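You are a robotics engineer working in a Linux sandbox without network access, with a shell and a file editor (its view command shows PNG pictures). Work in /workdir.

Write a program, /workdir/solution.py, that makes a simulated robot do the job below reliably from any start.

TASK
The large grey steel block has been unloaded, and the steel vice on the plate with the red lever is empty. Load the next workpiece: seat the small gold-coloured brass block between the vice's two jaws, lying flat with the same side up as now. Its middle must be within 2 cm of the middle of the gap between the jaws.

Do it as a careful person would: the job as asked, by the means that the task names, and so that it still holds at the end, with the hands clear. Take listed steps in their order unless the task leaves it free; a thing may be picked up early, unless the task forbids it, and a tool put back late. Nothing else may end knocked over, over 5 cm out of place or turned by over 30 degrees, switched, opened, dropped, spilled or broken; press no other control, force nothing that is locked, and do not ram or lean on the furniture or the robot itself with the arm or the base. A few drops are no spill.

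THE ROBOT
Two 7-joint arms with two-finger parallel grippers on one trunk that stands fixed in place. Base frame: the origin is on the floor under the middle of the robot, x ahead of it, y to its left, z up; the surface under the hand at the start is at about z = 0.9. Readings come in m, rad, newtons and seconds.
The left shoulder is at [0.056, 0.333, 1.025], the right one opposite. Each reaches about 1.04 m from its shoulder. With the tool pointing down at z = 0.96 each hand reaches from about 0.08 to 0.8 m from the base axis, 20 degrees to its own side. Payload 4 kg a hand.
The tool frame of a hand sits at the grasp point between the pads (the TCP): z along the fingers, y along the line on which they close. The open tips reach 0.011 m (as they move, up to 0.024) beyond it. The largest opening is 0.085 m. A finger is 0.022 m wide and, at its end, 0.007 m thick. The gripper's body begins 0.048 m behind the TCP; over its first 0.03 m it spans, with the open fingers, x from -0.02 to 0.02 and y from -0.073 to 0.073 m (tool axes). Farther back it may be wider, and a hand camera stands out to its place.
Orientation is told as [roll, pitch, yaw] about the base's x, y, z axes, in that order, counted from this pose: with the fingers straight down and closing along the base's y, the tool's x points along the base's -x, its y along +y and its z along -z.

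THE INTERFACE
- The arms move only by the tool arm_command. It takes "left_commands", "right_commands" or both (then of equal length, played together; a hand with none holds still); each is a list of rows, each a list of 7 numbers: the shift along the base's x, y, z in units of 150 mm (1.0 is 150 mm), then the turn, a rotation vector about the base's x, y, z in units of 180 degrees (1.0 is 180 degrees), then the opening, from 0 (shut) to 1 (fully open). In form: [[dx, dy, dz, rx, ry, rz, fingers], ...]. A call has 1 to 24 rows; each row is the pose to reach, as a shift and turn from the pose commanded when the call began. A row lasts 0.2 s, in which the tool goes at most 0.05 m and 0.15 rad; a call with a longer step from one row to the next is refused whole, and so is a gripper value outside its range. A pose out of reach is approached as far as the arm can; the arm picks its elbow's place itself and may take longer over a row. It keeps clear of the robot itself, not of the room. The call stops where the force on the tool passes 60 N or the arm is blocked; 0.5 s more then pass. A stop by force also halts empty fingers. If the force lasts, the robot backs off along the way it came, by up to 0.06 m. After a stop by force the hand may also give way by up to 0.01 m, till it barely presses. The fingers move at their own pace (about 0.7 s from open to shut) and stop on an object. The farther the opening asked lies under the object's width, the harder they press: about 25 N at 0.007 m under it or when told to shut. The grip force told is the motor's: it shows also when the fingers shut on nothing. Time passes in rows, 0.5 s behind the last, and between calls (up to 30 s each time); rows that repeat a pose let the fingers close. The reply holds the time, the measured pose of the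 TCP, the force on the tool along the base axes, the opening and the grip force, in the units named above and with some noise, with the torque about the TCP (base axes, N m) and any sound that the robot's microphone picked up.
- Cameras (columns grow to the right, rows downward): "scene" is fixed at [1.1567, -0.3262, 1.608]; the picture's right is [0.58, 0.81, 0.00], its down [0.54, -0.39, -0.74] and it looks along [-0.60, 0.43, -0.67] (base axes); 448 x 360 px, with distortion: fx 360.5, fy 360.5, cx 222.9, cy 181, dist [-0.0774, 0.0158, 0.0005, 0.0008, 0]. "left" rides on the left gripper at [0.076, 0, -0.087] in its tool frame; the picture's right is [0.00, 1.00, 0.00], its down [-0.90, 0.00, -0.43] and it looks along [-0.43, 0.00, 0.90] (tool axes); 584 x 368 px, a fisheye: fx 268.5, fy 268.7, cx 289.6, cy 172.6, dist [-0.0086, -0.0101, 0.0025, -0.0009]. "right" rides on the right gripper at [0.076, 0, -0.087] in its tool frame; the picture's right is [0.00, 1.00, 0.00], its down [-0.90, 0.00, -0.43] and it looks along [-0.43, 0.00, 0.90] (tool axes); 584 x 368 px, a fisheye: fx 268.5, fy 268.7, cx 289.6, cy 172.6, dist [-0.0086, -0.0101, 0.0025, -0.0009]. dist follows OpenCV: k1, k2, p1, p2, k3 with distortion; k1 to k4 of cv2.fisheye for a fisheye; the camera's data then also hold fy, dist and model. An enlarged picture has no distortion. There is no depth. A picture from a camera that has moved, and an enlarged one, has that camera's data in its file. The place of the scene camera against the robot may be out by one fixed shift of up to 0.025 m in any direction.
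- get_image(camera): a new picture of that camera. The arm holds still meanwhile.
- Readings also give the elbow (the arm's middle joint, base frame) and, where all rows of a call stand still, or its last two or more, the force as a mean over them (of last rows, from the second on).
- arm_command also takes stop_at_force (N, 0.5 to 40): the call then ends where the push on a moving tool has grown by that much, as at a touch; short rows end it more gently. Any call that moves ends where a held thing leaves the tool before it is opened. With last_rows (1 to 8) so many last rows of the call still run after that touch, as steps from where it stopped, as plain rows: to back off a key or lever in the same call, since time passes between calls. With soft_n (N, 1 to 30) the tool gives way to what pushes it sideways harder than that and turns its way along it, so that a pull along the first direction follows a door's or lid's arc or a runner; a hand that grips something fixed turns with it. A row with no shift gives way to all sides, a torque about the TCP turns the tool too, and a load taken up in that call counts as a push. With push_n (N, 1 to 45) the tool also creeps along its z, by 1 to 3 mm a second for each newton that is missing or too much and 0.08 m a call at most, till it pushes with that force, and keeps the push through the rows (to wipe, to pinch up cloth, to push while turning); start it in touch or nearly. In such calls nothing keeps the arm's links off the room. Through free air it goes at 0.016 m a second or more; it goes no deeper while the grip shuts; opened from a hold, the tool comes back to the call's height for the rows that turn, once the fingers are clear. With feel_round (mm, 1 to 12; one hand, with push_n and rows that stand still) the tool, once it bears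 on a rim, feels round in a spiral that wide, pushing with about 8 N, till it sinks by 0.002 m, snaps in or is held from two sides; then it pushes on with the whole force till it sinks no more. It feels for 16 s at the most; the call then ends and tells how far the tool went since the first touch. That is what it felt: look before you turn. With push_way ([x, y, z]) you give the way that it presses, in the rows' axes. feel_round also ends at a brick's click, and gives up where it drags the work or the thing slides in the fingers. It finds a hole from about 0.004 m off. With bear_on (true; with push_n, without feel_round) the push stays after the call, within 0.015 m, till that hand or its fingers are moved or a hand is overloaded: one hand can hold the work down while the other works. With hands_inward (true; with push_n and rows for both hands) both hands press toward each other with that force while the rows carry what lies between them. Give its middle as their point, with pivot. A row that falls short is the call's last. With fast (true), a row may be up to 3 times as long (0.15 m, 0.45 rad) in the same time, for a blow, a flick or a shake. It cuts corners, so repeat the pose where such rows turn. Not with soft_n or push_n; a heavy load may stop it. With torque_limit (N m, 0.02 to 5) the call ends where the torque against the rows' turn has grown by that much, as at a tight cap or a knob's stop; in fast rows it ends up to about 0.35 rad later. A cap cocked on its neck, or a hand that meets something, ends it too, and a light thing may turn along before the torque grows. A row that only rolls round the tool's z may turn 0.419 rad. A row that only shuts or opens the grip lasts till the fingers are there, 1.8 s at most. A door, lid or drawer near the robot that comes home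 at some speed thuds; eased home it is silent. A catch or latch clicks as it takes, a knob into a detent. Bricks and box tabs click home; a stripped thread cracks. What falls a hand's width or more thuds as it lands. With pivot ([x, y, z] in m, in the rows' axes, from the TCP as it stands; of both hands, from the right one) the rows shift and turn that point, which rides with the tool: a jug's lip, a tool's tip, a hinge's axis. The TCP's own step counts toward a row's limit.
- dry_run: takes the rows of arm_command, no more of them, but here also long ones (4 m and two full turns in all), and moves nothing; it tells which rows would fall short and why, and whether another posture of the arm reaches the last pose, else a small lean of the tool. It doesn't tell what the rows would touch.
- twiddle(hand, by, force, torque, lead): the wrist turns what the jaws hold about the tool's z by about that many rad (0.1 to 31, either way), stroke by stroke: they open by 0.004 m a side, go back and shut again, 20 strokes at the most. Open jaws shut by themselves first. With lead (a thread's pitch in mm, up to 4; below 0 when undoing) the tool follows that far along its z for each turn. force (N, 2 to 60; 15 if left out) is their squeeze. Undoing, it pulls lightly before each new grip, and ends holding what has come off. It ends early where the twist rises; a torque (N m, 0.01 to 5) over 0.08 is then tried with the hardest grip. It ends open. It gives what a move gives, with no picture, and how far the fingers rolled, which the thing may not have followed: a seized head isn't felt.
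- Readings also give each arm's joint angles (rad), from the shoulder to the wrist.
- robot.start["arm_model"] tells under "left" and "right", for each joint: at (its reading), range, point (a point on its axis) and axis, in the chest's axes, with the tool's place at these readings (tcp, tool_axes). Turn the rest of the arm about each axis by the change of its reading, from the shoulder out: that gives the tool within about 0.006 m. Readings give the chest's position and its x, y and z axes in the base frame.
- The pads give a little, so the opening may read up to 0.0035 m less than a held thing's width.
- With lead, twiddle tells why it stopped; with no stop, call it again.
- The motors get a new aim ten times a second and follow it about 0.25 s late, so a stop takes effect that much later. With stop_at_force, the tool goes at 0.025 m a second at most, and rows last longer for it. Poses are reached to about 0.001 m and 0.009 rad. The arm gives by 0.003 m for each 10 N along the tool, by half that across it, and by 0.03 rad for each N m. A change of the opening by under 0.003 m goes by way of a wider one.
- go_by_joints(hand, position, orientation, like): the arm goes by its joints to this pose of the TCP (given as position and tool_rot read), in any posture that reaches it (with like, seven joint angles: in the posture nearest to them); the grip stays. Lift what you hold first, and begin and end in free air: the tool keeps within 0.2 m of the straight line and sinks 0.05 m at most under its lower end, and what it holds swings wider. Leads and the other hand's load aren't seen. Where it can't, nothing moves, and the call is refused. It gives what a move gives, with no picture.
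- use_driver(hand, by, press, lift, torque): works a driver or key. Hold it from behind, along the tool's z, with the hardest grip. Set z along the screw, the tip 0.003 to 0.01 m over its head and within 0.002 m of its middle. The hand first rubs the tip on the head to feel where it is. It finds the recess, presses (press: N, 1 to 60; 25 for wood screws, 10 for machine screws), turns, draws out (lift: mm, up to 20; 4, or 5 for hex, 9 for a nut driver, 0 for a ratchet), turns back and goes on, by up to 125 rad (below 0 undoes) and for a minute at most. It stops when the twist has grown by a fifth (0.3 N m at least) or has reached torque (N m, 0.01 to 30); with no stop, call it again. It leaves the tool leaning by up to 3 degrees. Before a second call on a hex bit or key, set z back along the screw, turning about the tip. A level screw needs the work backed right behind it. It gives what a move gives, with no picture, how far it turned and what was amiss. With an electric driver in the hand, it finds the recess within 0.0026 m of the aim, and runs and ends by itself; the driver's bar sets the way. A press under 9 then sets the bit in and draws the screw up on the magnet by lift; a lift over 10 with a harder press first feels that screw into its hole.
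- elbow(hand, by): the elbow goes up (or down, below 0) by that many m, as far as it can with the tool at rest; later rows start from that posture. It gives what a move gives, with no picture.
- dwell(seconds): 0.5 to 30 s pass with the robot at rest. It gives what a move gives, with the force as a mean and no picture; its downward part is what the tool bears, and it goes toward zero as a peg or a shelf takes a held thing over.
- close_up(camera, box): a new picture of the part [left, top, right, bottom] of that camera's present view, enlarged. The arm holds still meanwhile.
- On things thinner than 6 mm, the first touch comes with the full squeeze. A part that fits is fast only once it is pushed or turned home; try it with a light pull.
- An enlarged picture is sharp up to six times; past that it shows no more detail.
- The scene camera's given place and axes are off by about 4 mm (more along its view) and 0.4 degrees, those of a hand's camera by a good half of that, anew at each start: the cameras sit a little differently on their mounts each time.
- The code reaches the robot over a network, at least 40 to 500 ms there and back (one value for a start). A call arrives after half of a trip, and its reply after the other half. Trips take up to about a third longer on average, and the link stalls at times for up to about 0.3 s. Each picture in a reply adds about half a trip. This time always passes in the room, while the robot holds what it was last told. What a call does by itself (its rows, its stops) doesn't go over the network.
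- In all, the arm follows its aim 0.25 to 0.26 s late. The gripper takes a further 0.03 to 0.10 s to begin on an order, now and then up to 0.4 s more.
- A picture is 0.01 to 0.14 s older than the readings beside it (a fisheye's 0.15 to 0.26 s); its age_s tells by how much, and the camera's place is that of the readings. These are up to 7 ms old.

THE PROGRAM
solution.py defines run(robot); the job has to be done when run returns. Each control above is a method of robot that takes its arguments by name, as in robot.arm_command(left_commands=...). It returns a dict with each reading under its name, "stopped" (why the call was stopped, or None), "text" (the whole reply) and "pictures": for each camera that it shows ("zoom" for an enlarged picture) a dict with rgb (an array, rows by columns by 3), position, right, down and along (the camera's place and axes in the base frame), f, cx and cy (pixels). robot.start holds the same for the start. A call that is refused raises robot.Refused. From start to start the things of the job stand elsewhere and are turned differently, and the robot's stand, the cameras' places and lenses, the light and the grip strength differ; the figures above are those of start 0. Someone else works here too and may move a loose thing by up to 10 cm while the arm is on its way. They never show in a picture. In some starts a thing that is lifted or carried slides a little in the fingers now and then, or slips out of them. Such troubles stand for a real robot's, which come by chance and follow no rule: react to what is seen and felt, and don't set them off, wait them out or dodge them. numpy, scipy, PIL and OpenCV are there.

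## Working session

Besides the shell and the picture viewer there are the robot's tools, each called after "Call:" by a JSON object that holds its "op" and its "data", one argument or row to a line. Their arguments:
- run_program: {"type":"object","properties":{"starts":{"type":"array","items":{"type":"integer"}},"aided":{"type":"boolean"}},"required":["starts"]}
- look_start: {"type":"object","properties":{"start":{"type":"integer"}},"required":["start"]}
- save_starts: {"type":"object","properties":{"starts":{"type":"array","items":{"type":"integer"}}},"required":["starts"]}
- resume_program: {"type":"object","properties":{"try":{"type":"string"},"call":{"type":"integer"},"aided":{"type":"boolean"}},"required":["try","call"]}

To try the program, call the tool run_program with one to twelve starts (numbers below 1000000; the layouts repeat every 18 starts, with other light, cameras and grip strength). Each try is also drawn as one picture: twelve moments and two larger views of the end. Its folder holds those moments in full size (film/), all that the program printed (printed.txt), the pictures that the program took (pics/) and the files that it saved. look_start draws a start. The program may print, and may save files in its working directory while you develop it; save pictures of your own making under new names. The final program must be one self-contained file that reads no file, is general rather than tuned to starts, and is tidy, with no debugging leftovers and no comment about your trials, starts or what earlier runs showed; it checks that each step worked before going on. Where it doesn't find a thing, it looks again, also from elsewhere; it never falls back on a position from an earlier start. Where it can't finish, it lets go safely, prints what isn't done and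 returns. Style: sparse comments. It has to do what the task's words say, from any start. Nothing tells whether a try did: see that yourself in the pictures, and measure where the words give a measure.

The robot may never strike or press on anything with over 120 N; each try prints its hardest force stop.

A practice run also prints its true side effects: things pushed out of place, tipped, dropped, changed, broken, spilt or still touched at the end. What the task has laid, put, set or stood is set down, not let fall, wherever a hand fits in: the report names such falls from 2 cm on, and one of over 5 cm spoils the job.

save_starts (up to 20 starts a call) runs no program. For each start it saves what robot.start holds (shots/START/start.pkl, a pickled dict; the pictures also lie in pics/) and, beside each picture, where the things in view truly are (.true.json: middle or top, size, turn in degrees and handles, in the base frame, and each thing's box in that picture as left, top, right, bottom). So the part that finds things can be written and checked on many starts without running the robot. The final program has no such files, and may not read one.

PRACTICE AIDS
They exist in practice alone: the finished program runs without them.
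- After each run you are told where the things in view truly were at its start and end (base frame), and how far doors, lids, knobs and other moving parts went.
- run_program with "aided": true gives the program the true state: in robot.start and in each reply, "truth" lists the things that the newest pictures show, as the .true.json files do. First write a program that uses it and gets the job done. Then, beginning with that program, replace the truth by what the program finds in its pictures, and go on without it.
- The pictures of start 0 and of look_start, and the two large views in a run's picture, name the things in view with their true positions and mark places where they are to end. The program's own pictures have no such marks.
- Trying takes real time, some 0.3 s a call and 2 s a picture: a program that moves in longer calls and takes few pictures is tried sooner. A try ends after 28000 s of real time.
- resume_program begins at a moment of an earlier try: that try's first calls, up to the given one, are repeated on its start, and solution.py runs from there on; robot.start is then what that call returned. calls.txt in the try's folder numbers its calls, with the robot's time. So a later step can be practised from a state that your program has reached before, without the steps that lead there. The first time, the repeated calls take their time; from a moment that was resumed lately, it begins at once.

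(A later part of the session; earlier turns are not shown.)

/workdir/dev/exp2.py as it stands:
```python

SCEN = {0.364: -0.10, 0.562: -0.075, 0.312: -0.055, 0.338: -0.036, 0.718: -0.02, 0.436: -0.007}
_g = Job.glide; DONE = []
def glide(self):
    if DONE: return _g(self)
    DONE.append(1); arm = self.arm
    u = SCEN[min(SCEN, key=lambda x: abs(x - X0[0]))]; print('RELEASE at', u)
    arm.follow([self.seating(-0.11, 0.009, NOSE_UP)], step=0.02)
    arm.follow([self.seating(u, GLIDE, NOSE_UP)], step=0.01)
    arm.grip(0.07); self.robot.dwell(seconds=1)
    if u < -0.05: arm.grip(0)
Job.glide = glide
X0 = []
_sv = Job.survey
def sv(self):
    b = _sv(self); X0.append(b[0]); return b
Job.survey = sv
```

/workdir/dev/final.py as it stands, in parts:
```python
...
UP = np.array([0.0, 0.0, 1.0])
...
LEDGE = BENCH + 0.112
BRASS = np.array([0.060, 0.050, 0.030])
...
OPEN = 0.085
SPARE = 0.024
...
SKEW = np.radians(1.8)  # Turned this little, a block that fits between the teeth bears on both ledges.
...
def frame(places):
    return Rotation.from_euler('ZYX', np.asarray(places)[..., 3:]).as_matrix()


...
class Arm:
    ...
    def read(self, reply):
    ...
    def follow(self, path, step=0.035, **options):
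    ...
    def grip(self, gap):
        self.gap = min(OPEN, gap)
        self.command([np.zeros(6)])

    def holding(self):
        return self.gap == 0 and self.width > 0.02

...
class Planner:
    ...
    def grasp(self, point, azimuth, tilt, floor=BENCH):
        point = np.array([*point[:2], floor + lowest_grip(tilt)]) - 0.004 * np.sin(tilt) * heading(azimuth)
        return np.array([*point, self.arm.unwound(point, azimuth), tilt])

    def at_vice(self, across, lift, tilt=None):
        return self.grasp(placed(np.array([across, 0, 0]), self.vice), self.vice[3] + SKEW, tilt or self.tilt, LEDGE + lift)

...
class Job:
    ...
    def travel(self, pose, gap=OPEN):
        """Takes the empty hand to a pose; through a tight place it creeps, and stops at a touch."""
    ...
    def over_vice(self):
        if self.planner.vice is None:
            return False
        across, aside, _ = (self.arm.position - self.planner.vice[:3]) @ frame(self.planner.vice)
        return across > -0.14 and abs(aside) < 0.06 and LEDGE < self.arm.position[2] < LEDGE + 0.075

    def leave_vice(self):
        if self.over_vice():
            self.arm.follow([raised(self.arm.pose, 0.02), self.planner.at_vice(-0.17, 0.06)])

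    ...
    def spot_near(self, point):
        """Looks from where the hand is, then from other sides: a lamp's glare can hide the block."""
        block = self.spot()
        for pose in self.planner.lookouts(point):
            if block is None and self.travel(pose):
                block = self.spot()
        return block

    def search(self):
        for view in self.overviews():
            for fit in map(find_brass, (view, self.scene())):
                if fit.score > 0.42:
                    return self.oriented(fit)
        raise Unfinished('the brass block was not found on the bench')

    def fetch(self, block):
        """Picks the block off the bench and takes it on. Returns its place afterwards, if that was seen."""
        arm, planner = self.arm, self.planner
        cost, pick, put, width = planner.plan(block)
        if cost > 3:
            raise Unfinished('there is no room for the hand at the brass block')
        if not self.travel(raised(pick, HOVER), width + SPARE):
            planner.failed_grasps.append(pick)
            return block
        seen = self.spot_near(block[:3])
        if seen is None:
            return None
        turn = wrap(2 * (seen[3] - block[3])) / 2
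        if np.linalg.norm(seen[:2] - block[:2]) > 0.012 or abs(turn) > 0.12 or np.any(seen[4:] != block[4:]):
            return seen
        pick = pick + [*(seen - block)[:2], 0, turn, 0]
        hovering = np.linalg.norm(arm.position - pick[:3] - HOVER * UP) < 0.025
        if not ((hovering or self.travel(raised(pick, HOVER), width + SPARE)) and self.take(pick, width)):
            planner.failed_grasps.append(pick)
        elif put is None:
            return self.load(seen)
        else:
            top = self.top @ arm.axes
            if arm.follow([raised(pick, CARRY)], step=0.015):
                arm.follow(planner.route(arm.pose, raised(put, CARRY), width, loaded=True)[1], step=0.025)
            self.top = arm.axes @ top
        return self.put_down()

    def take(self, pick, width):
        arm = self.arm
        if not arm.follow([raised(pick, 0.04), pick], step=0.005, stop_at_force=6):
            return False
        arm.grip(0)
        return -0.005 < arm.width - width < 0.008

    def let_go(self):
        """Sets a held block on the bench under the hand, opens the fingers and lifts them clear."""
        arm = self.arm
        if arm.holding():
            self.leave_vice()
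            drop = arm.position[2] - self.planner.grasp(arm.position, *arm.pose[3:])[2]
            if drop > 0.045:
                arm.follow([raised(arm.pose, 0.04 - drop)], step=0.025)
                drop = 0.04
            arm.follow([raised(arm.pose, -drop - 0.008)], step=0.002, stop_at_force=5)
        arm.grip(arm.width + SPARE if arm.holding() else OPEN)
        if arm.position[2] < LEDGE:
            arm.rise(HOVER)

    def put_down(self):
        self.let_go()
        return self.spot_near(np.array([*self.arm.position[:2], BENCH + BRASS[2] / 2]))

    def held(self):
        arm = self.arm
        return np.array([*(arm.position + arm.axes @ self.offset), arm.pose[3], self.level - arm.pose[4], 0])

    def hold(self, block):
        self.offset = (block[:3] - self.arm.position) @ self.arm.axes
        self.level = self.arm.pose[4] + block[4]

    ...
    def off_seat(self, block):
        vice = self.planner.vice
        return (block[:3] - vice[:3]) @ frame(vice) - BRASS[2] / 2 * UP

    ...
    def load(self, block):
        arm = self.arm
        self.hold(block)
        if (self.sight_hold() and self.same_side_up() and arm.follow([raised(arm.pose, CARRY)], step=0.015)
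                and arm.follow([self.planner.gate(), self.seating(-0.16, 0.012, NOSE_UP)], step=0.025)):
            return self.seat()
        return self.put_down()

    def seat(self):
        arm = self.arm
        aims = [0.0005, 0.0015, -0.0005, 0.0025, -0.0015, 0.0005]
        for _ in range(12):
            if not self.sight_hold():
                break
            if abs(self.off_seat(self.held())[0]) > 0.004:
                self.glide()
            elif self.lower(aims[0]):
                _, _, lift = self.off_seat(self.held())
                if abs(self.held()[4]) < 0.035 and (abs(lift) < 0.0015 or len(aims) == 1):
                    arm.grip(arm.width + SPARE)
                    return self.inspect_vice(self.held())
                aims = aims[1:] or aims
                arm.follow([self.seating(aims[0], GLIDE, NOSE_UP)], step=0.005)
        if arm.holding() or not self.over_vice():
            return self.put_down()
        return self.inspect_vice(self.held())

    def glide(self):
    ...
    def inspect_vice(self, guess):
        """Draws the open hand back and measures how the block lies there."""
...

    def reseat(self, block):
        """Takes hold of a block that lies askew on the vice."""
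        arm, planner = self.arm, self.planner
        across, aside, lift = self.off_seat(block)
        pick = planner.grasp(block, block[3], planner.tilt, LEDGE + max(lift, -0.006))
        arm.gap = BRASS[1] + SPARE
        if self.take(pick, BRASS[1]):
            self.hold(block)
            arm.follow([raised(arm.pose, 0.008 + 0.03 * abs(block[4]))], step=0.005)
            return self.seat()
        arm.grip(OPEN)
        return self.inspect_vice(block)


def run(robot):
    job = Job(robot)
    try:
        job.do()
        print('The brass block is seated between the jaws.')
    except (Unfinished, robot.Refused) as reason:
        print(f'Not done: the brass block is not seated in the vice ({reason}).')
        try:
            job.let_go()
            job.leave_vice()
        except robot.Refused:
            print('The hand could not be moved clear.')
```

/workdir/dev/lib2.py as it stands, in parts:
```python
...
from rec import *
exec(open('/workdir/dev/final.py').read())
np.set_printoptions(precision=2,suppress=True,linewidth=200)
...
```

Call:
{"op": "run_program", "data": {
  "starts": [48,49,50,51,52,44],
  "aided": true
}}

```text
start 48: the program ran to its end; ended at 284 s after 112 calls; force stops 0; side effects: none; picture: runs/018_start48/film.png
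truly, at the start (base frame, m): brass blank middle [0.364, -0.083, 0.915], turned 137.0 degrees; vice jaws top [0.9, 0.0, 1.012], turned -109.0 degrees; large grey steel block middle [0.33, 0.3, 0.983], turned -90.0 degrees; red T-handle vice wrench middle [0.549, -0.17, 0.912], turned -85.0 degrees; swarf tin middle [0.54, -0.289, 0.925], turned -90.0 degrees; swarf curl middle [0.533, -0.292, 0.909], turned -93.0 degrees; blue shop rag middle [0.572, 0.368, 0.901]; paint brush middle [0.53, -0.479, 0.908], turned -82.0 degrees; aluminium blank middle [0.71, -0.409, 0.92], turned -86.0 degrees
truly, at the end (base frame, m): brass blank middle [0.901, 0.001, 1.027], turned 163.0 degrees; vice jaws top [0.9, 0.0, 1.012], turned -109.0 degrees; front vice jaw middle [0.86, 0.014, 0.996], slid to 0.0004 (shut -0.012, open 0.022); brass vice spindle middle [0.897, 0.001, 0.969], turned to -65.0 degrees (shut -3960.0, open 2160.0); steel centring vice middle [0.9, 0.0, 0.945], turned -109.0 degrees; back vice jaw middle [0.94, -0.014, 0.996], slid to 0.0004 (shut -0.012, open 0.022); red plate lock lever middle [0.831, -0.126, 0.923], turned to 0.0 degrees (shut 0.0, open 60.0); red T-handle vice wrench middle [0.549, -0.17, 0.912], turned -85.0 degrees; blue shop rag middle [0.572, 0.368, 0.901]; paint brush middle [0.53, -0.479, 0.908], turned -82.0 degrees; swarf curl middle [0.56, -0.292, 0.909], turned -81.0 degrees; swarf tin middle [0.54, -0.289, 0.925], turned -90.0 degrees; swarf curl middle [0.547, -0.289, 0.909], turned -87.0 degrees; swarf curl middle [0.533, -0.292, 0.909], turned -93.0 degrees
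truly, parts that move: front vice jaw slides from -12 (shut) to 22 (open) mm: 0.4 at the start, 0.4 to 0.4 on the way, 0.4 at the end; brass vice spindle turns from -3960 (shut) to 2160 (open) degrees: -65 at the start, -65 to -65 on the way, -65 at the end; back vice jaw slides from -12 (shut) to 22 (open) mm: 0.4 at the start, 0.4 to 0.4 on the way, 0.4 at the end; red plate lock lever turns from 0 (shut) to 60 (open) degrees: 0 at the start, 0 to 0 on the way, 0 at the end
RELEASE at -0.1
INSPECT [-134.84 -125.44 -110.4 ] [146.   0.   0.]
LIKENESS 0.13
LIKENESS 0.43
INSPECT [0.22 1.73 0.14] [-17.1  -0.4   1.4]
The brass block is seated between the jaws.

start 49: the program ran to its end; ended at 199 s after 80 calls; force stops 0; side effects: none; picture: runs/018_start49/film.png
truly, at the start (base frame, m): brass blank middle [0.562, 0.078, 0.915], turned -112.0 degrees; vice jaws top [0.95, 0.0, 1.012], turned -109.0 degrees; large grey steel block middle [0.38, 0.3, 0.983], turned -90.0 degrees; red T-handle vice wrench middle [0.599, -0.108, 0.912], turned -85.0 degrees; swarf curl middle [0.57, -0.227, 0.909], turned -99.0 degrees; swarf tin middle [0.59, -0.227, 0.925], turned -90.0 degrees
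truly, at the end (base frame, m): brass blank middle [0.95, -0.001, 1.027], turned 163.0 degrees; vice jaws top [0.95, 0.0, 1.012], turned -109.0 degrees; front vice jaw middle [0.91, 0.014, 0.996], slid to 0.0004 (shut -0.012, open 0.022); brass vice spindle middle [0.947, 0.001, 0.969], turned to -64.6 degrees (shut -3960.0, open 2160.0); steel centring vice middle [0.95, 0.0, 0.945], turned -109.0 degrees; back vice jaw middle [0.99, -0.014, 0.996], slid to 0.0004 (shut -0.012, open 0.022); red plate lock lever middle [0.881, -0.126, 0.923], turned to 0.0 degrees (shut 0.0, open 60.0); red T-handle vice wrench middle [0.599, -0.108, 0.912], turned -85.0 degrees; swarf curl middle [0.61, -0.23, 0.909], turned -81.0 degrees; swarf tin middle [0.59, -0.227, 0.925], turned -90.0 degrees; swarf curl middle [0.597, -0.227, 0.909], turned -87.0 degrees; blue shop rag middle [0.622, 0.368, 0.901]; swarf curl middle [0.57, -0.227, 0.909], turned -99.0 degrees; aluminium blank middle [0.76, -0.347, 0.92], turned -86.0 degrees
truly, parts that move: front vice jaw slides from -12 (shut) to 22 (open) mm: 0.4 at the start, 0.4 to 0.4 on the way, 0.4 at the end; brass vice spindle turns from -3960 (shut) to 2160 (open) degrees: -65 at the start, -65 to -64.6 on the way, -64.6 at the end; red plate lock lever turns from 0 (shut) to 60 (open) degrees: 0 at the start, 0 to 0 on the way, 0 at the end; back vice jaw slides from -12 (shut) to 22 (open) mm: 0.4 at the start, 0.4 to 0.4 on the way, 0.4 at the end
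RELEASE at -0.075
INSPECT [-236.    -43.58 -114.94] [143.1   0.    0. ]
LIKENESS 0.44
INSPECT [ 0.51 -0.21  0.46] [-16.5   0.5   0.6]
The brass block is seated between the jaws.

start 50: the program ran to its end; ended at 188 s after 78 calls; force stops 0; side effects: none; picture: runs/018_start50/film.png
truly, at the start (base frame, m): brass blank middle [0.312, 0.186, 0.915], turned 8.0 degrees; vice jaws top [0.9, 0.05, 1.012], turned -109.0 degrees; large grey steel block middle [0.33, 0.35, 0.983], turned -90.0 degrees; swarf tin middle [0.54, -0.164, 0.925], turned -90.0 degrees; swarf curl middle [0.52, -0.164, 0.909], turned -99.0 degrees; swarf curl middle [0.533, -0.167, 0.909], turned -93.0 degrees; red T-handle vice wrench middle [0.549, -0.045, 0.912], turned -85.0 degrees; swarf curl middle [0.547, -0.164, 0.909], turned -87.0 degrees; swarf curl middle [0.56, -0.167, 0.909], turned -81.0 degrees; paint brush middle [0.53, -0.354, 0.908], turned -82.0 degrees; blue shop rag middle [0.572, 0.418, 0.901]; aluminium blank middle [0.71, -0.284, 0.92], turned -86.0 degrees; aluminium blank middle [0.7, -0.404, 0.92], turned -96.0 degrees; red plate lock lever middle [0.831, -0.076, 0.923], turned to 0.0 degrees (shut 0.0, open 60.0)
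truly, at the end (base frame, m): brass blank middle [0.9, 0.049, 1.027], turned 163.0 degrees; vice jaws top [0.9, 0.05, 1.012], turned -109.0 degrees; front vice jaw middle [0.86, 0.064, 0.996], slid to 0.0004 (shut -0.012, open 0.022); brass vice spindle middle [0.897, 0.051, 0.969], turned to -65.0 degrees (shut -3960.0, open 2160.0); steel centring vice middle [0.9, 0.05, 0.945], turned -109.0 degrees; back vice jaw middle [0.94, 0.036, 0.996], slid to 0.0004 (shut -0.012, open 0.022); red plate lock lever middle [0.831, -0.076, 0.923], turned to 0.0 degrees (shut 0.0, open 60.0); red T-handle vice wrench middle [0.549, -0.045, 0.912], turned -85.0 degrees; swarf curl middle [0.56, -0.167, 0.909], turned -81.0 degrees; swarf tin middle [0.54, -0.164, 0.925], turned -90.0 degrees; swarf curl middle [0.547, -0.164, 0.909], turned -87.0 degrees; swarf curl middle [0.533, -0.167, 0.909], turned -93.0 degrees; blue shop rag middle [0.572, 0.418, 0.901]; aluminium blank middle [0.71, -0.284, 0.92], turned -86.0 degrees
truly, parts that move: red plate lock lever turns from 0 (shut) to 60 (open) degrees: 0 at the start, 0 to 0 on the way, 0 at the end; front vice jaw slides from -12 (shut) to 22 (open) mm: 0.4 at the start, 0.4 to 0.4 on the way, 0.4 at the end; brass vice spindle turns from -3960 (shut) to 2160 (open) degrees: -65 at the start, -65 to -65 on the way, -65 at the end; back vice jaw slides from -12 (shut) to 22 (open) mm: 0.4 at the start, 0.4 to 0.4 on the way, 0.4 at the end
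RELEASE at -0.055
INSPECT [-326.68   55.14 -112.93] [37.5  0.   0. ]
LIKENESS 0.43
INSPECT [ 0.49 -0.32 -0.15] [-16.7   0.1   1.1]
The brass block is seated between the jaws.

start 51: the program ran to its end; ended at 140 s after 60 calls; force stops 0; side effects: none; picture: runs/018_start51/film.png
truly, at the start (base frame, m): brass blank middle [0.338, 0.127, 0.915], turned -81.0 degrees; vice jaws top [0.9, 0.0, 1.012], turned -109.0 degrees; red T-handle vice wrench middle [0.482, -0.251, 0.912], turned -85.0 degrees; large grey steel block middle [0.33, 0.3, 0.983], turned -90.0 degrees; swarf tin middle [0.473, -0.37, 0.925], turned -90.0 degrees; swarf curl middle [0.48, -0.37, 0.909], turned -87.0 degrees; swarf curl middle [0.466, -0.373, 0.909], turned -93.0 degrees; swarf curl middle [0.493, -0.373, 0.909], turned -81.0 degrees; red plate lock lever middle [0.831, -0.126, 0.923], turned to 0.0 degrees (shut 0.0, open 60.0); blue shop rag middle [0.572, 0.368, 0.901]
truly, at the end (base frame, m): brass blank middle [0.899, -0.001, 1.027], turned -18.0 degrees; vice jaws top [0.9, 0.0, 1.012], turned -109.0 degrees; front vice jaw middle [0.86, 0.014, 0.996], slid to 0.0004 (shut -0.012, open 0.022); brass vice spindle middle [0.897, 0.001, 0.969], turned to -65.0 degrees (shut -3960.0, open 2160.0); steel centring vice middle [0.9, 0.0, 0.945], turned -109.0 degrees; back vice jaw middle [0.94, -0.014, 0.996], slid to 0.0004 (shut -0.012, open 0.022); red plate lock lever middle [0.831, -0.126, 0.923], turned to 0.0 degrees (shut 0.0, open 60.0); paint brush middle [0.463, -0.56, 0.908], turned -82.0 degrees; blue shop rag middle [0.572, 0.368, 0.901]; swarf curl middle [0.453, -0.37, 0.909], turned -99.0 degrees; swarf tin middle [0.473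, -0.37, 0.925], turned -90.0 degrees; swarf curl middle [0.466, -0.373, 0.909], turned -93.0 degrees; swarf curl middle [0.48, -0.37, 0.909], turned -87.0 degrees; swarf curl middle [0.493, -0.373, 0.909], turned -81.0 degrees
truly, parts that move: red plate lock lever turns from 0 (shut) to 60 (open) degrees: 0 at the start, 0 to 0 on the way, 0 at the end; front vice jaw slides from -12 (shut) to 22 (open) mm: 0.4 at the start, 0.4 to 0.4 on the way, 0.4 at the end; brass vice spindle turns from -3960 (shut) to 2160 (open) degrees: -65 at the start, -65 to -65 on the way, -65 at the end; back vice jaw slides from -12 (shut) to 22 (open) mm: 0.4 at the start, 0.4 to 0.4 on the way, 0.4 at the end
RELEASE at -0.036
INSPECT [-35.56  -0.29   2.  ] [342.4  -0.1   0.2]
INSPECT [-1.3  -0.77  0.05] [-18.    0.6   0. ]
The brass block is seated between the jaws.

start 52: the program ran to its end; ended at 194 s after 85 calls; force stops 0; side effects: none; picture: runs/018_start52/film.png
truly, at the start (base frame, m): brass blank middle [0.718, -0.044, 0.915], turned -77.0 degrees; vice jaws top [0.9, 0.0, 1.012], turned -109.0 degrees; large grey steel block middle [0.33, 0.3, 0.983], turned -90.0 degrees; red T-handle vice wrench middle [0.549, -0.176, 0.912], turned -85.0 degrees; blue shop rag middle [0.572, 0.368, 0.901]; swarf tin middle [0.54, -0.295, 0.925], turned -90.0 degrees
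truly, at the end (base frame, m): brass blank middle [0.895, 0.002, 1.014], turned 161.0 degrees; vice jaws top [0.9, 0.0, 1.012], turned -109.0 degrees; large grey steel block middle [0.33, 0.3, 0.983], turned -90.0 degrees; paint brush middle [0.53, -0.485, 0.908], turned -82.0 degrees; red T-handle vice wrench middle [0.549, -0.176, 0.912], turned -85.0 degrees
truly, parts that move: front vice jaw slides from -12 (shut) to 22 (open) mm: 0.4 at the start, 0.4 to 0.4 on the way, 0.4 at the end; brass vice spindle turns from -3960 (shut) to 2160 (open) degrees: -65 at the start, -65 to -65 on the way, -65 at the end; back vice jaw slides from -12 (shut) to 22 (open) mm: 0.4 at the start, 0.4 to 0.4 on the way, 0.4 at the end; red plate lock lever turns from 0 (shut) to 60 (open) degrees: 0 at the start, 0 to 0 on the way, 0 at the end
STOP 33 ['load'] stopped in row 12 (left hand): the held thing left the tool; the commanded pose is now the
LIKENESS 0.55
STOP 42 ['load'] stopped in row 9 (left hand): the held thing left the tool; the commanded pose is now the 
LIKENESS 0.56
RELEASE at -0.02
INSPECT [ -6.93   0.26 -12.73] [341.2  37.6   0.3]
STOP 67 ['let_go'] stopped in row 1 (left hand): the held thing left the tool; the commanded pose is now the 
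STOP 68 ['let_go'] stopped in row 8 (left hand): the arm was blocked; the commanded pose is now the measured 
Not done: the brass block is not seated in the vice (there is no room for the hand at the brass block).

start 44: the program ran to its end; ended at 176 s after 73 calls; force stops 0; side effects: none; picture: runs/018_start44/film.png
truly, at the start (base frame, m): brass blank middle [0.436, -0.041, 0.915], turned 2.0 degrees; vice jaws top [0.9, -0.05, 1.012], turned -109.0 degrees; large grey steel block middle [0.33, 0.25, 0.983], turned -90.0 degrees; red T-handle vice wrench middle [0.598, -0.301, 0.912], turned -85.0 degrees; blue shop rag middle [0.572, 0.318, 0.901]; swarf tin middle [0.589, -0.42, 0.925], turned -90.0 degrees; swarf curl middle [0.609, -0.423, 0.909], turned -81.0 degrees
truly, at the end (base frame, m): brass blank middle [0.901, -0.05, 1.027], turned -17.0 degrees; vice jaws top [0.9, -0.05, 1.012], turned -109.0 degrees; front vice jaw middle [0.86, -0.036, 0.996], slid to 0.0004 (shut -0.012, open 0.022); brass vice spindle middle [0.897, -0.049, 0.969], turned to -65.0 degrees (shut -3960.0, open 2160.0); steel centring vice middle [0.9, -0.05, 0.945], turned -109.0 degrees; back vice jaw middle [0.94, -0.064, 0.996], slid to 0.0004 (shut -0.012, open 0.022); red plate lock lever middle [0.831, -0.176, 0.923], turned to 0.0 degrees (shut 0.0, open 60.0); red T-handle vice wrench middle [0.598, -0.301, 0.912], turned -85.0 degrees; blue shop rag middle [0.572, 0.318, 0.901]
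truly, parts that move: front vice jaw slides from -12 (shut) to 22 (open) mm: 0.4 at the start, 0.4 to 0.4 on the way, 0.4 at the end; brass vice spindle turns from -3960 (shut) to 2160 (open) degrees: -65 at the start, -65 to -65 on the way, -65 at the end; back vice jaw slides from -12 (shut) to 22 (open) mm: 0.4 at the start, 0.4 to 0.4 on the way, 0.4 at the end; red plate lock lever turns from 0 (shut) to 60 (open) degrees: 0 at the start, 0 to 0 on the way, 0 at the end
RELEASE at -0.007
INSPECT [-10.06   0.9  -11.97] [341.   41.5   0.5]
STOP 46 ['reseat'] stopped in row 10 (left hand): the arm was blocked; the commanded pose is now the measured
LIKENESS 0.56
INSPECT [0.37 0.71 0.22] [-17.3   0.3   0.9]
The brass block is seated between the jaws.
```

```bash
cd /workdir/dev; for r in 52 44; do echo == $r; sed -n '/> glide/,$p' /workdir/runs/018_start$r/log.txt > /dev/null; awk '/> inspect_vice/{f=1} f' /workdir/runs/018_start$r/log.txt | grep -v "= fit_brass 0.[0-3]" | sed -E 's/q \[[^]]*\]//; s/np.float64//g; s/array//g; s/  +/ /g' | cut -c1-170 | head -62; done
```

```text
== 52
 > inspect_vice [ 0.8811 0.0063 1.0328 -0.3016 -0.0255 0. ]
 #57 t=137.9 arm 6 [0.8782 0.0089 1.0642] [0. 0.969 2.84 ] F [0.1, -0.3, 0.4] w 0.0743 
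 #58 t=139.7 arm 6 [0.8489 0.0163 1.0758] [-0.01 0.976 2.829] F [0.5, 0.1, 0.2] w 0.0743 
 #59 PIC zoom [0.893, 0.003, 1.015] 161.0 37
 = fit_brass 0.49 [ 0.8869 0.0058 1.0256 -0.3391 0.6719 -0.0131]
 = fit_brass 0.74 [0.8926 0.0026 1.014 5.9528 0.6391 0.0017]
 = fit_brass 0.74 [0.8927 0.0027 1.014 5.9553 0.6394 0.0052]
 = fit_brass 0.74 [0.8926 0.0026 1.014 5.9542 0.6396 0.0039]
 = fit_brass 0.74 [0.8927 0.0027 1.014 5.9552 0.6396 0.0058]
 = find_brass_on 0.74 [0.8926 0.0026 1.014 5.9542 0.6396 0.0039]
 #60 t=144.5 arm 7 [0.8131 0.0309 1.1065] [0.012 0.976 2.848] F [0.6, -0.9, 0.1] w 0.0743 
 #61 PIC zoom [0.893, 0.003, 1.015] 161.0 37
 = fit_brass 0.4 [ 0.883 0.0056 1.0143 -0.329 0.1408 -0.0051]
 = fit_brass 0.74 [0.8932 0.0025 1.0143 5.955 0.6556 0.0043]
 = fit_brass 0.74 [0.8932 0.0025 1.0143 5.9541 0.6557 0.0034]
 = fit_brass 0.74 [0.8932 0.0025 1.0142 5.9546 0.6558 0.0042]
 = fit_brass 0.74 [0.8932 0.0025 1.0143 5.9544 0.6556 0.0044]
 = find_brass_on 0.74 [0.8932 0.0025 1.0143 5.9544 0.6556 0.0044]
 < inspect_vice [0.8932 0.0025 1.0143 5.9544 0.6556 0.0044] off [ -6.9329 0.2568 -12.7341] ang [341.1603 37.5611 0.2533]
 < seat [0.8932 0.0025 1.0143 5.9544 0.6556 0.0044] 
 < load [0.8932 0.0025 1.0143 5.9544 0.6556 0.0044] 
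< fetch [0.8932 0.0025 1.0143 5.9544 0.6556 0.0044] 
> reseat [0.8932 0.0025 1.0143 5.9544 0.6556 0.0044]
 > take [ 0.89 0.0035 1.0299 -0.3288 0.9774] 0.05
 #62 t=151.0 arm 17 [0.8685 0.0106 1.0795] [-0.002 0.979 2.821] F [-0.1, -0.5, 0.1] w 0.0743 
 #63 t=155.0 arm 17 [0.8906 0.0038 1.0303] [-0.002 0.977 2.81 ] F [0.7, -0.4, 0.0] w 0.0743 
 #64 t=156.7 arm 1 [0.8907 0.0036 1.0306] [0. 0.979 2.812] F [-1.0, 1.6, -0.2] w 0.0501 
 < take True 
 #65 t=159.3 arm 10 [0.8899 0.0024 1.0788] [0.005 1.002 2.815] F [-1.6, 0.3, 6.8] w 0.0501 
 > seat
 > sight_hold
 #66 PIC zoom [0.893, 0.003, 1.015] 161.0 38
 = fit_brass 0.74 [ 0.8928 0.0021 1.0261 -0.3329 0.7362 0. ]
 < sight_hold False off [-7.1196 -0.2019 -0.9422] pitch 42.18 level 99.6
 > put_down
 > let_go
 #67 t=160.6 arm 10 [0.89 0.0037 1.0587] [0. 0.976 2.812] F [-0.3, -0.9, -0.5] w 0.0 stopped in row 1 (left hand): the held thing left the tool; the commanded pose is now
 #68 t=163.3 arm 8 [0.8969 0.0006 1.046 ] [0.005 1.058 2.817] F [-3.1, -0.3, 2.4] w 0.0 stopped in row 8 (left hand): the arm was blocked; the commanded pose is now the m
 #69 t=165.2 arm 17 [0.897 0.0009 1.0461] [0.007 1.056 2.817] F [-1.2, 0.1, 1.2] w 0.0 stopped in row 6 (left hand): the force on the tool changed by as much as was asked
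 #70 t=166.7 arm 1 [0.8982 0.0016 1.0456] [0.005 1.056 2.817] F [-0.3, -0.4, 1.0] w 0.0852 
 < let_go None 
 > spot
 #71 PIC left [0.895, 0.002, 1.014] 161.0 35
 > oriented
 < oriented None 
 < spot None 
 > travel [ 0.8032 0.0394 1.0248 -0.3785 0.75 ]
 #72 t=170.8 arm 10 [0.7351 0.0565 1.0968] [-0.005 0.979 2.836] F [-0.4, 0.7, 0.0] w 0.0852 
 #73 t=172.8 arm 7 [0.8045 0.0382 1.0252] [-0.004 0.751 2.761] F [0.0, 0.2, 0.3] w 0.0852 
 < travel True 
 > spot
 #74 PIC left [0.895, 0.002, 1.014] 161.0 35
 > oriented
 < oriented None 
 < spot None 
 > travel [ 0.8329 0.0803 1.0248 -0.8785 0.75 ]
 #75 t=175.9 arm 8 [0.7359 0.0572 1.0961] [0.009 0.974 2.841] F [-0.5, -0.6, -0.4] w 0.0852 
 #76 t=178.6 arm 10 [0.8324 0.0808 1.0241] [0. 0.751 2.269] F [0.7, -0.4, -0.2] w 0.0852 
 < travel True 
 > spot
 #77 PIC left [0.895, 0.002, 1.014] 161.0 35
 > oriented
== 44
 > inspect_vice [ 0.8925 -0.0484 1.0319 -0.3031 -0.0276 0. ]
 #38 t=94.0 arm 6 [ 0.8892 -0.0462 1.0612] [0.007 1.089 2.843] F [0.0, -0.9, 0.0] w 0.0748 
 #39 t=95.9 arm 6 [ 0.8603 -0.0381 1.0744] [0.005 1.066 2.841] F [0.3, -0.2, -0.5] w 0.0748 
 #40 PIC zoom [0.89, -0.046, 1.016] -19.0 41
 = fit_brass 0.76 [ 0.8893 -0.0471 1.0153 5.9501 0.724 0.0011]
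 = fit_brass 0.76 [ 0.8893 -0.0471 1.0153 5.9502 0.7242 0.0014]
 = fit_brass 0.76 [ 0.8893 -0.0471 1.0153 5.9512 0.7241 0.0029]
 = fit_brass 0.76 [ 0.8893 -0.0472 1.0153 5.9491 0.7237 -0.001 ]
 = find_brass_on 0.76 [ 0.8893 -0.0471 1.0153 5.9512 0.7241 0.0029]
 #41 t=100.7 arm 7 [ 0.8229 -0.0247 1.1039] [-0.012 1.062 2.826] F [-0.6, -0.8, -0.3] w 0.0748 
 #42 PIC zoom [0.89, -0.046, 1.016] -19.0 41
 = fit_brass 0.77 [ 0.8897 -0.0473 1.0149 5.9517 0.7237 0.0075]
 = fit_brass 0.77 [ 0.8897 -0.0473 1.015 5.9518 0.7243 0.0079]
 = fit_brass 0.77 [ 0.8897 -0.0473 1.0149 5.9526 0.7241 0.008 ]
 = fit_brass 0.77 [ 0.8896 -0.0473 1.015 5.9491 0.7241 0.0014]
 = find_brass_on 0.77 [ 0.8897 -0.0473 1.015 5.9518 0.7243 0.0079]
 < inspect_vice [ 0.8897 -0.0473 1.015 5.9518 0.7243 0.0079] off [-10.0624 0.9009 -11.9748] ang [341.0102 41.5018 0.4535]
 < seat [ 0.8897 -0.0473 1.015 5.9518 0.7243 0.0079] 
 < load [ 0.8897 -0.0473 1.015 5.9518 0.7243 0.0079] 
< fetch [ 0.8897 -0.0473 1.015 5.9518 0.7243 0.0079] 
> reseat [ 0.8897 -0.0473 1.015 5.9518 0.7243 0.0079]
 > take [ 0.8863 -0.0461 1.0288 -0.3314 1.0647] 0.05
 #43 t=107.4 arm 16 [ 0.8712 -0.0411 1.0776] [0.007 1.063 2.824] F [0.2, 0.1, 0.5] w 0.0748 
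 #44 t=112.1 arm 16 [ 0.8866 -0.0463 1.03 ] [0.005 1.061 2.815] F [-0.5, -0.1, 0.1] w 0.0748 
 #45 t=113.9 arm 1 [ 0.8869 -0.0456 1.0303] [0.003 1.065 2.819] F [2.5, 1.9, 2.2] w 0.0503 
 < take True 
 #46 t=117.0 arm 10 [ 0.8889 -0.0467 1.0309] [0. 1.037 2.812] F [0.9, 0.3, -3.9] w 0.0503 stopped in row 10 (left hand): the arm was blocked; the commanded pose is now th
 > seat
 > sight_hold
 #47 PIC zoom [0.892, -0.048, 1.016] -19.0 42
 = fit_brass 0.76 [ 0.8902 -0.0492 1.0165 -0.3344 0.7268 0. ]
 < sight_hold False off [ -8.9318 -0.6845 -10.5233] pitch 41.64 level 101.1
 > put_down
 > let_go
 #48 t=120.4 arm 10 [0.734 0.0059 1.0948] [-0.005 1.06 2.831] F [-0.3, 0.2, -8.2] w 0.0503 
 #49 t=123.1 arm 10 [0.7339 0.0053 0.9638] [-0.005 1.06 2.829] F [-0.3, -0.3, -7.2] w 0.0503 
 #50 t=126.6 arm 17 [0.7338 0.0052 0.9456] [0.004 1.065 2.84 ] F [-0.5, 0.1, -2.7] w 0.0503 stopped in row 14 (left hand): the force on the tool changed by as much as was
 #51 t=128.3 arm 1 [0.7338 0.0052 0.9457] [0.004 1.065 2.84 ] F [-0.6, 0.8, -0.4] w 0.0744 
 #52 t=129.6 arm 3 [0.7334 0.0053 1.0061] [0.005 1.063 2.84 ] F [0.2, -0.3, 0.5] w 0.0744 
 < let_go None 
 > spot
 #53 PIC left [0.742, 0.003, 0.915] -16.0 0
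 = fit_brass 0.67 [0.7413 0.0011 0.914 2.8504 0. 0. ]
 > oriented
 < oriented [0.7413 0.0011 0.914 2.8504 0. 0. ] 
 < spot [0.7413 0.0011 0.914 2.8504 0. 0. ] 
 < put_down [0.7413 0.0011 0.914 2.8504 0. 0. ] 
 < seat [0.7413 0.0011 0.914 2.8504 0. 0. ] 
< reseat [0.7413 0.0011 0.914 2.8504 0. 0. ] 
> fetch [0.7413 0.0011 0.914 2.8504 0. 0. ]
 > plan [0.7413 0.0011 0.914 2.8504 0. 0. ]
 < plan Plan(cost=(0.0966579270385554), pick=([ 0.7379, 0.0021, 0.9228, -0.2912, 1.0647]), put=None, width=(0.05)) 
 > travel [ 0.7379 0.0021 0.9828 -0.2912 1.0647] 0.07400000000000001
 #54 t=134.1 arm 3 [0.7375 0.0016 0.9845] [0.005 1.064 2.859] F [-0.5, -0.5, -0.2] w 0.0744 
 < travel True 
 > spot
 #55 PIC left [0.742, 0.003, 0.915] -16.0 0
 = fit_brass 0.7 [0.7413 0.0012 0.9131 2.8543 0. 0. ]
 = fit_brass 0.44 [ 0.7336 -0.0023 0.9255 1.2822 1.5708 0. ]
 > oriented
 < oriented [0.7413 0.0012 0.9131 2.8543 0. 0. ] 
 < spot [0.7413 0.0012 0.9131 2.8543 0. 0. ] 
```

```bash
cd /workdir/dev; python - <<'EOF'
s=open('final.py').read()
def rep(a,b):
    global s
    assert s.count(a)==1,(s.count(a),a)
    s=s.replace(a,b)
rep('''        if arm.holding():
            self.leave_vice()
            drop =''','''        if arm.holding():
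            self.leave_vice()
        if arm.holding() and not self.over_vice():
            drop =''')
rep('''        self.let_go()
        return self.spot_near(''','''        self.let_go()
        if self.over_vice():
            return self.inspect_vice(self.held())
        return self.spot_near(''')
rep('''        if arm.holding() or not self.over_vice():
            return self.put_down()
        return self.inspect_vice(self.held())
''','''        return self.put_down()
''')
rep('''    def search(self):
''','''    def search(self):
        vice = self.planner.vice
        if self.offset is not None and self.travel(self.planner.at_vice(-0.07, 0.05)):
            block = self.inspect_vice(vice + [0, 0, BRASS[2] / 2, SKEW, 0, 0])
            if block is not None:
                return block
''')
a=s.index("    def reseat("); b=s.index("def run(robot)")
s=s[:a]+'''    def reseat(self, block):
        """Takes hold of a block that lies askew on the vice, and draws it out toward its higher end."""
        arm, planner = self.arm, self.planner
        slope = -block[4] * frame(block)[:, 0]
        floor = LEDGE + max(self.off_seat(block)[2], -0.006)
        arm.gap = BRASS[1] + SPARE
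        self.hold(block)
        if not self.take(planner.grasp(block[:3] + 0.018 * slope, block[3], planner.tilt, floor), BRASS[1]):
            arm.grip(OPEN)
            return self.inspect_vice(block)
        self.hold(block)
        arm.follow([arm.pose + [*(0.05 * slope + 0.008 * UP), 0, 0]], step=0.005)
        return self.seat()


'''.replace("        self.hold(block)\n        if not self.take","        if not self.take")+s[b:]
open('final.py','w').write(s)
EOF
sed -i 's/^SCEN = .*/SCEN = {0.364: -0.015, 0.562: -0.02, 0.312: 0.004, 0.338: -0.004, 0.718: -0.02, 0.436: -0.045}/' exp2.py
cat final.py wrap.py exp2.py > ../solution.py
```

```text
(no output)
```

Call:
{"op": "run_program", "data": {
  "starts": [48,49,50,51,52,44],
  "aided": true
}}

```text
start 48: the program ran to its end; ended at 185 s after 77 calls; force stops 0; side effects: none; picture: runs/019_start48/film.png
truly, at the start (base frame, m): brass blank middle [0.364, -0.083, 0.915], turned 137.0 degrees; vice jaws top [0.9, 0.0, 1.012], turned -109.0 degrees; large grey steel block middle [0.33, 0.3, 0.983], turned -90.0 degrees; red T-handle vice wrench middle [0.549, -0.17, 0.912], turned -85.0 degrees; swarf tin middle [0.54, -0.289, 0.925], turned -90.0 degrees; swarf curl middle [0.533, -0.292, 0.909], turned -93.0 degrees; blue shop rag middle [0.572, 0.368, 0.901]; paint brush middle [0.53, -0.479, 0.908], turned -82.0 degrees; aluminium blank middle [0.71, -0.409, 0.92], turned -86.0 degrees
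truly, at the end (base frame, m): brass blank middle [0.901, 0.001, 1.027], turned 163.0 degrees; vice jaws top [0.9, 0.0, 1.012], turned -109.0 degrees; front vice jaw middle [0.86, 0.014, 0.996], slid to 0.0004 (shut -0.012, open 0.022); brass vice spindle middle [0.897, 0.001, 0.969], turned to -65.0 degrees (shut -3960.0, open 2160.0); steel centring vice middle [0.9, 0.0, 0.945], turned -109.0 degrees; back vice jaw middle [0.94, -0.014, 0.996], slid to 0.0004 (shut -0.012, open 0.022); red plate lock lever middle [0.831, -0.126, 0.923], turned to 0.0 degrees (shut 0.0, open 60.0); red T-handle vice wrench middle [0.549, -0.17, 0.912], turned -85.0 degrees; blue shop rag middle [0.572, 0.368, 0.901]; paint brush middle [0.53, -0.479, 0.908], turned -82.0 degrees; swarf curl middle [0.56, -0.292, 0.909], turned -81.0 degrees; swarf tin middle [0.54, -0.289, 0.925], turned -90.0 degrees; swarf curl middle [0.547, -0.289, 0.909], turned -87.0 degrees; swarf curl middle [0.533, -0.292, 0.909], turned -93.0 degrees
truly, parts that move: front vice jaw slides from -12 (shut) to 22 (open) mm: 0.4 at the start, 0.4 to 0.4 on the way, 0.4 at the end; brass vice spindle turns from -3960 (shut) to 2160 (open) degrees: -65 at the start, -65 to -65 on the way, -65 at the end; back vice jaw slides from -12 (shut) to 22 (open) mm: 0.4 at the start, 0.4 to 0.4 on the way, 0.4 at the end; red plate lock lever turns from 0 (shut) to 60 (open) degrees: 0 at the start, 0 to 0 on the way, 0 at the end
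RELEASE at -0.015
INSPECT [ -3.23   0.4  -13.42] [341.   32.4   0.1]
LIKENESS 0.52
INSPECT [0.03 1.05 0.36] [-17.1   0.3   0.2]
The brass block is seated between the jaws.

start 49: the program ran to its end; ended at 116 s after 46 calls; force stops 0; side effects: blank tipped; picture: runs/019_start49/film.png
truly, at the start (base frame, m): brass blank middle [0.562, 0.078, 0.915], turned -112.0 degrees; vice jaws top [0.95, 0.0, 1.012], turned -109.0 degrees; large grey steel block middle [0.38, 0.3, 0.983], turned -90.0 degrees; red T-handle vice wrench middle [0.599, -0.108, 0.912], turned -85.0 degrees; swarf curl middle [0.57, -0.227, 0.909], turned -99.0 degrees; swarf tin middle [0.59, -0.227, 0.925], turned -90.0 degrees
truly, at the end (base frame, m): brass blank middle [0.945, -0.002, 1.011], turned -171.0 degrees; vice jaws top [0.95, 0.0, 1.012], turned -109.0 degrees; front vice jaw middle [0.91, 0.014, 0.996], slid to 0.0004 (shut -0.012, open 0.022); brass vice spindle middle [0.947, 0.001, 0.969], turned to -64.8 degrees (shut -3960.0, open 2160.0); back vice jaw middle [0.99, -0.014, 0.996], slid to 0.0004 (shut -0.012, open 0.022); steel centring vice middle [0.95, 0.0, 0.945], turned -109.0 degrees; red plate lock lever middle [0.881, -0.126, 0.923], turned to 0.0 degrees (shut 0.0, open 60.0); red T-handle vice wrench middle [0.599, -0.108, 0.912], turned -85.0 degrees; swarf curl middle [0.61, -0.23, 0.909], turned -81.0 degrees; swarf curl middle [0.597, -0.227, 0.909], turned -87.0 degrees; swarf tin middle [0.59, -0.227, 0.925], turned -90.0 degrees; aluminium blank middle [0.76, -0.347, 0.92], turned -86.0 degrees; swarf curl middle [0.57, -0.227, 0.909], turned -99.0 degrees
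truly, parts that move: front vice jaw slides from -12 (shut) to 22 (open) mm: 0.4 at the start, 0.4 to 0.4 on the way, 0.4 at the end; brass vice spindle turns from -3960 (shut) to 2160 (open) degrees: -65 at the start, -65 to -64.8 on the way, -64.8 at the end; red plate lock lever turns from 0 (shut) to 60 (open) degrees: 0 at the start, 0 to 0 on the way, 0 at the end; back vice jaw slides from -12 (shut) to 22 (open) mm: 0.4 at the start, 0.4 to 0.4 on the way, 0.4 at the end
RELEASE at -0.02
INSPECT [  55.72  -11.05 -106.61] [64.1  0.  90. ]
Not done: the brass block is not seated in the vice (there is no room for the hand at the brass block).

start 50: the program ran to its end; ended at 192 s after 81 calls; force stops 0; side effects: none; picture: runs/019_start50/film.png
truly, at the start (base frame, m): brass blank middle [0.312, 0.186, 0.915], turned 8.0 degrees; vice jaws top [0.9, 0.05, 1.012], turned -109.0 degrees; large grey steel block middle [0.33, 0.35, 0.983], turned -90.0 degrees; swarf tin middle [0.54, -0.164, 0.925], turned -90.0 degrees; swarf curl middle [0.52, -0.164, 0.909], turned -99.0 degrees; swarf curl middle [0.533, -0.167, 0.909], turned -93.0 degrees; red T-handle vice wrench middle [0.549, -0.045, 0.912], turned -85.0 degrees; swarf curl middle [0.547, -0.164, 0.909], turned -87.0 degrees; swarf curl middle [0.56, -0.167, 0.909], turned -81.0 degrees; paint brush middle [0.53, -0.354, 0.908], turned -82.0 degrees; blue shop rag middle [0.572, 0.418, 0.901]; aluminium blank middle [0.71, -0.284, 0.92], turned -86.0 degrees; aluminium blank middle [0.7, -0.404, 0.92], turned -96.0 degrees; red plate lock lever middle [0.831, -0.076, 0.923], turned to 0.0 degrees (shut 0.0, open 60.0)
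truly, at the end (base frame, m): brass blank middle [0.901, 0.051, 1.027], turned -17.0 degrees; vice jaws top [0.9, 0.05, 1.012], turned -109.0 degrees; front vice jaw middle [0.859, 0.064, 0.996], slid to 0.0004 (shut -0.012, open 0.022); brass vice spindle middle [0.897, 0.051, 0.969], turned to -65.0 degrees (shut -3960.0, open 2160.0); steel centring vice middle [0.9, 0.05, 0.945], turned -109.0 degrees; back vice jaw middle [0.94, 0.036, 0.996], slid to 0.0004 (shut -0.012, open 0.022); red plate lock lever middle [0.831, -0.076, 0.923], turned to 0.0 degrees (shut 0.0, open 60.0); red T-handle vice wrench middle [0.549, -0.045, 0.912], turned -85.0 degrees; swarf curl middle [0.56, -0.167, 0.909], turned -81.0 degrees; swarf tin middle [0.54, -0.164, 0.925], turned -90.0 degrees; swarf curl middle [0.547, -0.164, 0.909], turned -87.0 degrees; swarf curl middle [0.533, -0.167, 0.909], turned -93.0 degrees; blue shop rag middle [0.572, 0.418, 0.901]; aluminium blank middle [0.71, -0.284, 0.92], turned -86.0 degrees
truly, parts that move: red plate lock lever turns from 0 (shut) to 60 (open) degrees: 0 at the start, 0 to 0 on the way, 0 at the end; front vice jaw slides from -12 (shut) to 22 (open) mm: 0.4 at the start, 0.4 to 0.4 on the way, 0.4 at the end; brass vice spindle turns from -3960 (shut) to 2160 (open) degrees: -65 at the start, -65 to -65 on the way, -65 at the end; back vice jaw slides from -12 (shut) to 22 (open) mm: 0.4 at the start, 0.4 to 0.4 on the way, 0.4 at the end
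RELEASE at 0.004
INSPECT [  9.83   1.77 -12.15] [340.6 -38.8   0.8]
LIKENESS 0.49
INSPECT [0.13 0.78 0.34] [-17.1   0.3   1.2]
The brass block is seated between the jaws.

start 51: the program ran to its end; ended at 109 s after 45 calls; force stops 0; side effects: blank tipped; picture: runs/019_start51/film.png
truly, at the start (base frame, m): brass blank middle [0.338, 0.127, 0.915], turned -81.0 degrees; vice jaws top [0.9, 0.0, 1.012], turned -109.0 degrees; red T-handle vice wrench middle [0.482, -0.251, 0.912], turned -85.0 degrees; large grey steel block middle [0.33, 0.3, 0.983], turned -90.0 degrees; swarf tin middle [0.473, -0.37, 0.925], turned -90.0 degrees; swarf curl middle [0.48, -0.37, 0.909], turned -87.0 degrees; swarf curl middle [0.466, -0.373, 0.909], turned -93.0 degrees; swarf curl middle [0.493, -0.373, 0.909], turned -81.0 degrees; red plate lock lever middle [0.831, -0.126, 0.923], turned to 0.0 degrees (shut 0.0, open 60.0); blue shop rag middle [0.572, 0.368, 0.901]
truly, at the end (base frame, m): brass blank middle [0.895, -0.006, 1.012], turned 19.0 degrees; vice jaws top [0.9, 0.0, 1.012], turned -109.0 degrees; front vice jaw middle [0.86, 0.014, 0.996], slid to 0.0004 (shut -0.012, open 0.022); brass vice spindle middle [0.897, 0.001, 0.969], turned to -64.7 degrees (shut -3960.0, open 2160.0); back vice jaw middle [0.94, -0.014, 0.996], slid to 0.0004 (shut -0.012, open 0.022); steel centring vice middle [0.9, 0.0, 0.945], turned -109.0 degrees; red plate lock lever middle [0.831, -0.126, 0.923], turned to 0.0 degrees (shut 0.0, open 60.0); paint brush middle [0.463, -0.56, 0.908], turned -82.0 degrees; swarf curl middle [0.453, -0.37, 0.909], turned -99.0 degrees; swarf tin middle [0.473, -0.37, 0.925], turned -90.0 degrees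; swarf curl middle [0.466, -0.373, 0.909], turned -93.0 degrees; swarf curl middle [0.48, -0.37, 0.909], turned -87.0 degrees; swarf curl middle [0.493, -0.373, 0.909], turned -81.0 degrees
truly, parts that move: red plate lock lever turns from 0 (shut) to 60 (open) degrees: 0 at the start, 0 to 0 on the way, 0 at the end; front vice jaw slides from -12 (shut) to 22 (open) mm: 0.4 at the start, 0.4 to 0.4 on the way, 0.4 at the end; brass vice spindle turns from -3960 (shut) to 2160 (open) degrees: -65 at the start, -65 to -63.9 on the way, -64.7 at the end; back vice jaw slides from -12 (shut) to 22 (open) mm: 0.4 at the start, 0.4 to 0.4 on the way, 0.4 at the end
RELEASE at -0.004
INSPECT [  36.66  -30.15 -102.03] [52.4  0.  90. ]
Not done: the brass block is not seated in the vice (there is no room for the hand at the brass block).

start 52: the program ran to its end; ended at 420 s after 179 calls; force stops 0; side effects: none; picture: runs/019_start52/film.png
truly, at the start (base frame, m): brass blank middle [0.718, -0.044, 0.915], turned -77.0 degrees; vice jaws top [0.9, 0.0, 1.012], turned -109.0 degrees; large grey steel block middle [0.33, 0.3, 0.983], turned -90.0 degrees; red T-handle vice wrench middle [0.549, -0.176, 0.912], turned -85.0 degrees; blue shop rag middle [0.572, 0.368, 0.901]; swarf tin middle [0.54, -0.295, 0.925], turned -90.0 degrees
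truly, at the end (base frame, m): brass blank middle [0.9, 0.001, 1.027], turned 163.0 degrees; vice jaws top [0.9, 0.0, 1.012], turned -109.0 degrees; front vice jaw middle [0.86, 0.014, 0.996], slid to 0.0004 (shut -0.012, open 0.022); brass vice spindle middle [0.897, 0.001, 0.969], turned to -65.0 degrees (shut -3960.0, open 2160.0); steel centring vice middle [0.9, 0.0, 0.945], turned -109.0 degrees; back vice jaw middle [0.94, -0.014, 0.996], slid to 0.0004 (shut -0.012, open 0.022); red plate lock lever middle [0.831, -0.126, 0.923], turned to 0.0 degrees (shut 0.0, open 60.0); red T-handle vice wrench middle [0.549, -0.176, 0.912], turned -85.0 degrees; paint brush middle [0.53, -0.485, 0.908], turned -82.0 degrees; swarf curl middle [0.56, -0.298, 0.909], turned -81.0 degrees; swarf tin middle [0.54, -0.295, 0.925], turned -90.0 degrees; swarf curl middle [0.547, -0.295, 0.909], turned -87.0 degrees; swarf curl middle [0.533, -0.298, 0.909], turned -93.0 degrees
truly, parts that move: front vice jaw slides from -12 (shut) to 22 (open) mm: 0.4 at the start, 0.4 to 0.4 on the way, 0.4 at the end; brass vice spindle turns from -3960 (shut) to 2160 (open) degrees: -65 at the start, -65 to -65 on the way, -65 at the end; back vice jaw slides from -12 (shut) to 22 (open) mm: 0.4 at the start, 0.4 to 0.4 on the way, 0.4 at the end; red plate lock lever turns from 0 (shut) to 60 (open) degrees: 0 at the start, 0 to 0 on the way, 0 at the end
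STOP 23 ['fetch'] stopped in row 12 (left hand): the held thing left the tool; the commanded pose is now the
RELEASE at -0.02
INSPECT [ -9.2    2.22 -11.76] [341.2  40.7   0.3]
LIKENESS 0.10
LIKENESS 0.58
INSPECT [-0.86  1.06  0.28] [-17.    0.4   1.3]
The brass block is seated between the jaws.

start 44: the program ran to its end; ended at 183 s after 76 calls; force stops 0; side effects: none; picture: runs/019_start44/film.png
truly, at the start (base frame, m): brass blank middle [0.436, -0.041, 0.915], turned 2.0 degrees; vice jaws top [0.9, -0.05, 1.012], turned -109.0 degrees; large grey steel block middle [0.33, 0.25, 0.983], turned -90.0 degrees; red T-handle vice wrench middle [0.598, -0.301, 0.912], turned -85.0 degrees; blue shop rag middle [0.572, 0.318, 0.901]; swarf tin middle [0.589, -0.42, 0.925], turned -90.0 degrees; swarf curl middle [0.609, -0.423, 0.909], turned -81.0 degrees
truly, at the end (base frame, m): brass blank middle [0.9, -0.05, 1.027], turned -18.0 degrees; vice jaws top [0.9, -0.05, 1.012], turned -109.0 degrees; front vice jaw middle [0.86, -0.036, 0.996], slid to 0.0004 (shut -0.012, open 0.022); brass vice spindle middle [0.897, -0.049, 0.969], turned to -65.0 degrees (shut -3960.0, open 2160.0); steel centring vice middle [0.9, -0.05, 0.945], turned -109.0 degrees; back vice jaw middle [0.94, -0.064, 0.996], slid to 0.0004 (shut -0.012, open 0.022); red plate lock lever middle [0.831, -0.176, 0.923], turned to 0.0 degrees (shut 0.0, open 60.0); red T-handle vice wrench middle [0.598, -0.301, 0.912], turned -85.0 degrees; blue shop rag middle [0.572, 0.318, 0.901]
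truly, parts that move: front vice jaw slides from -12 (shut) to 22 (open) mm: 0.4 at the start, 0.4 to 0.4 on the way, 0.4 at the end; brass vice spindle turns from -3960 (shut) to 2160 (open) degrees: -65 at the start, -65 to -65 on the way, -65 at the end; back vice jaw slides from -12 (shut) to 22 (open) mm: 0.4 at the start, 0.4 to 0.4 on the way, 0.4 at the end; red plate lock lever turns from 0 (shut) to 60 (open) degrees: 0 at the start, 0 to 0 on the way, 0 at the end
RELEASE at -0.045
INSPECT [-181.41  157.65 -112.84] [54.  0.  0.]
LIKENESS 0.63
INSPECT [ 0.11  0.15 -0.04] [-18.    0.3   1. ]
The brass block is seated between the jaws.
```

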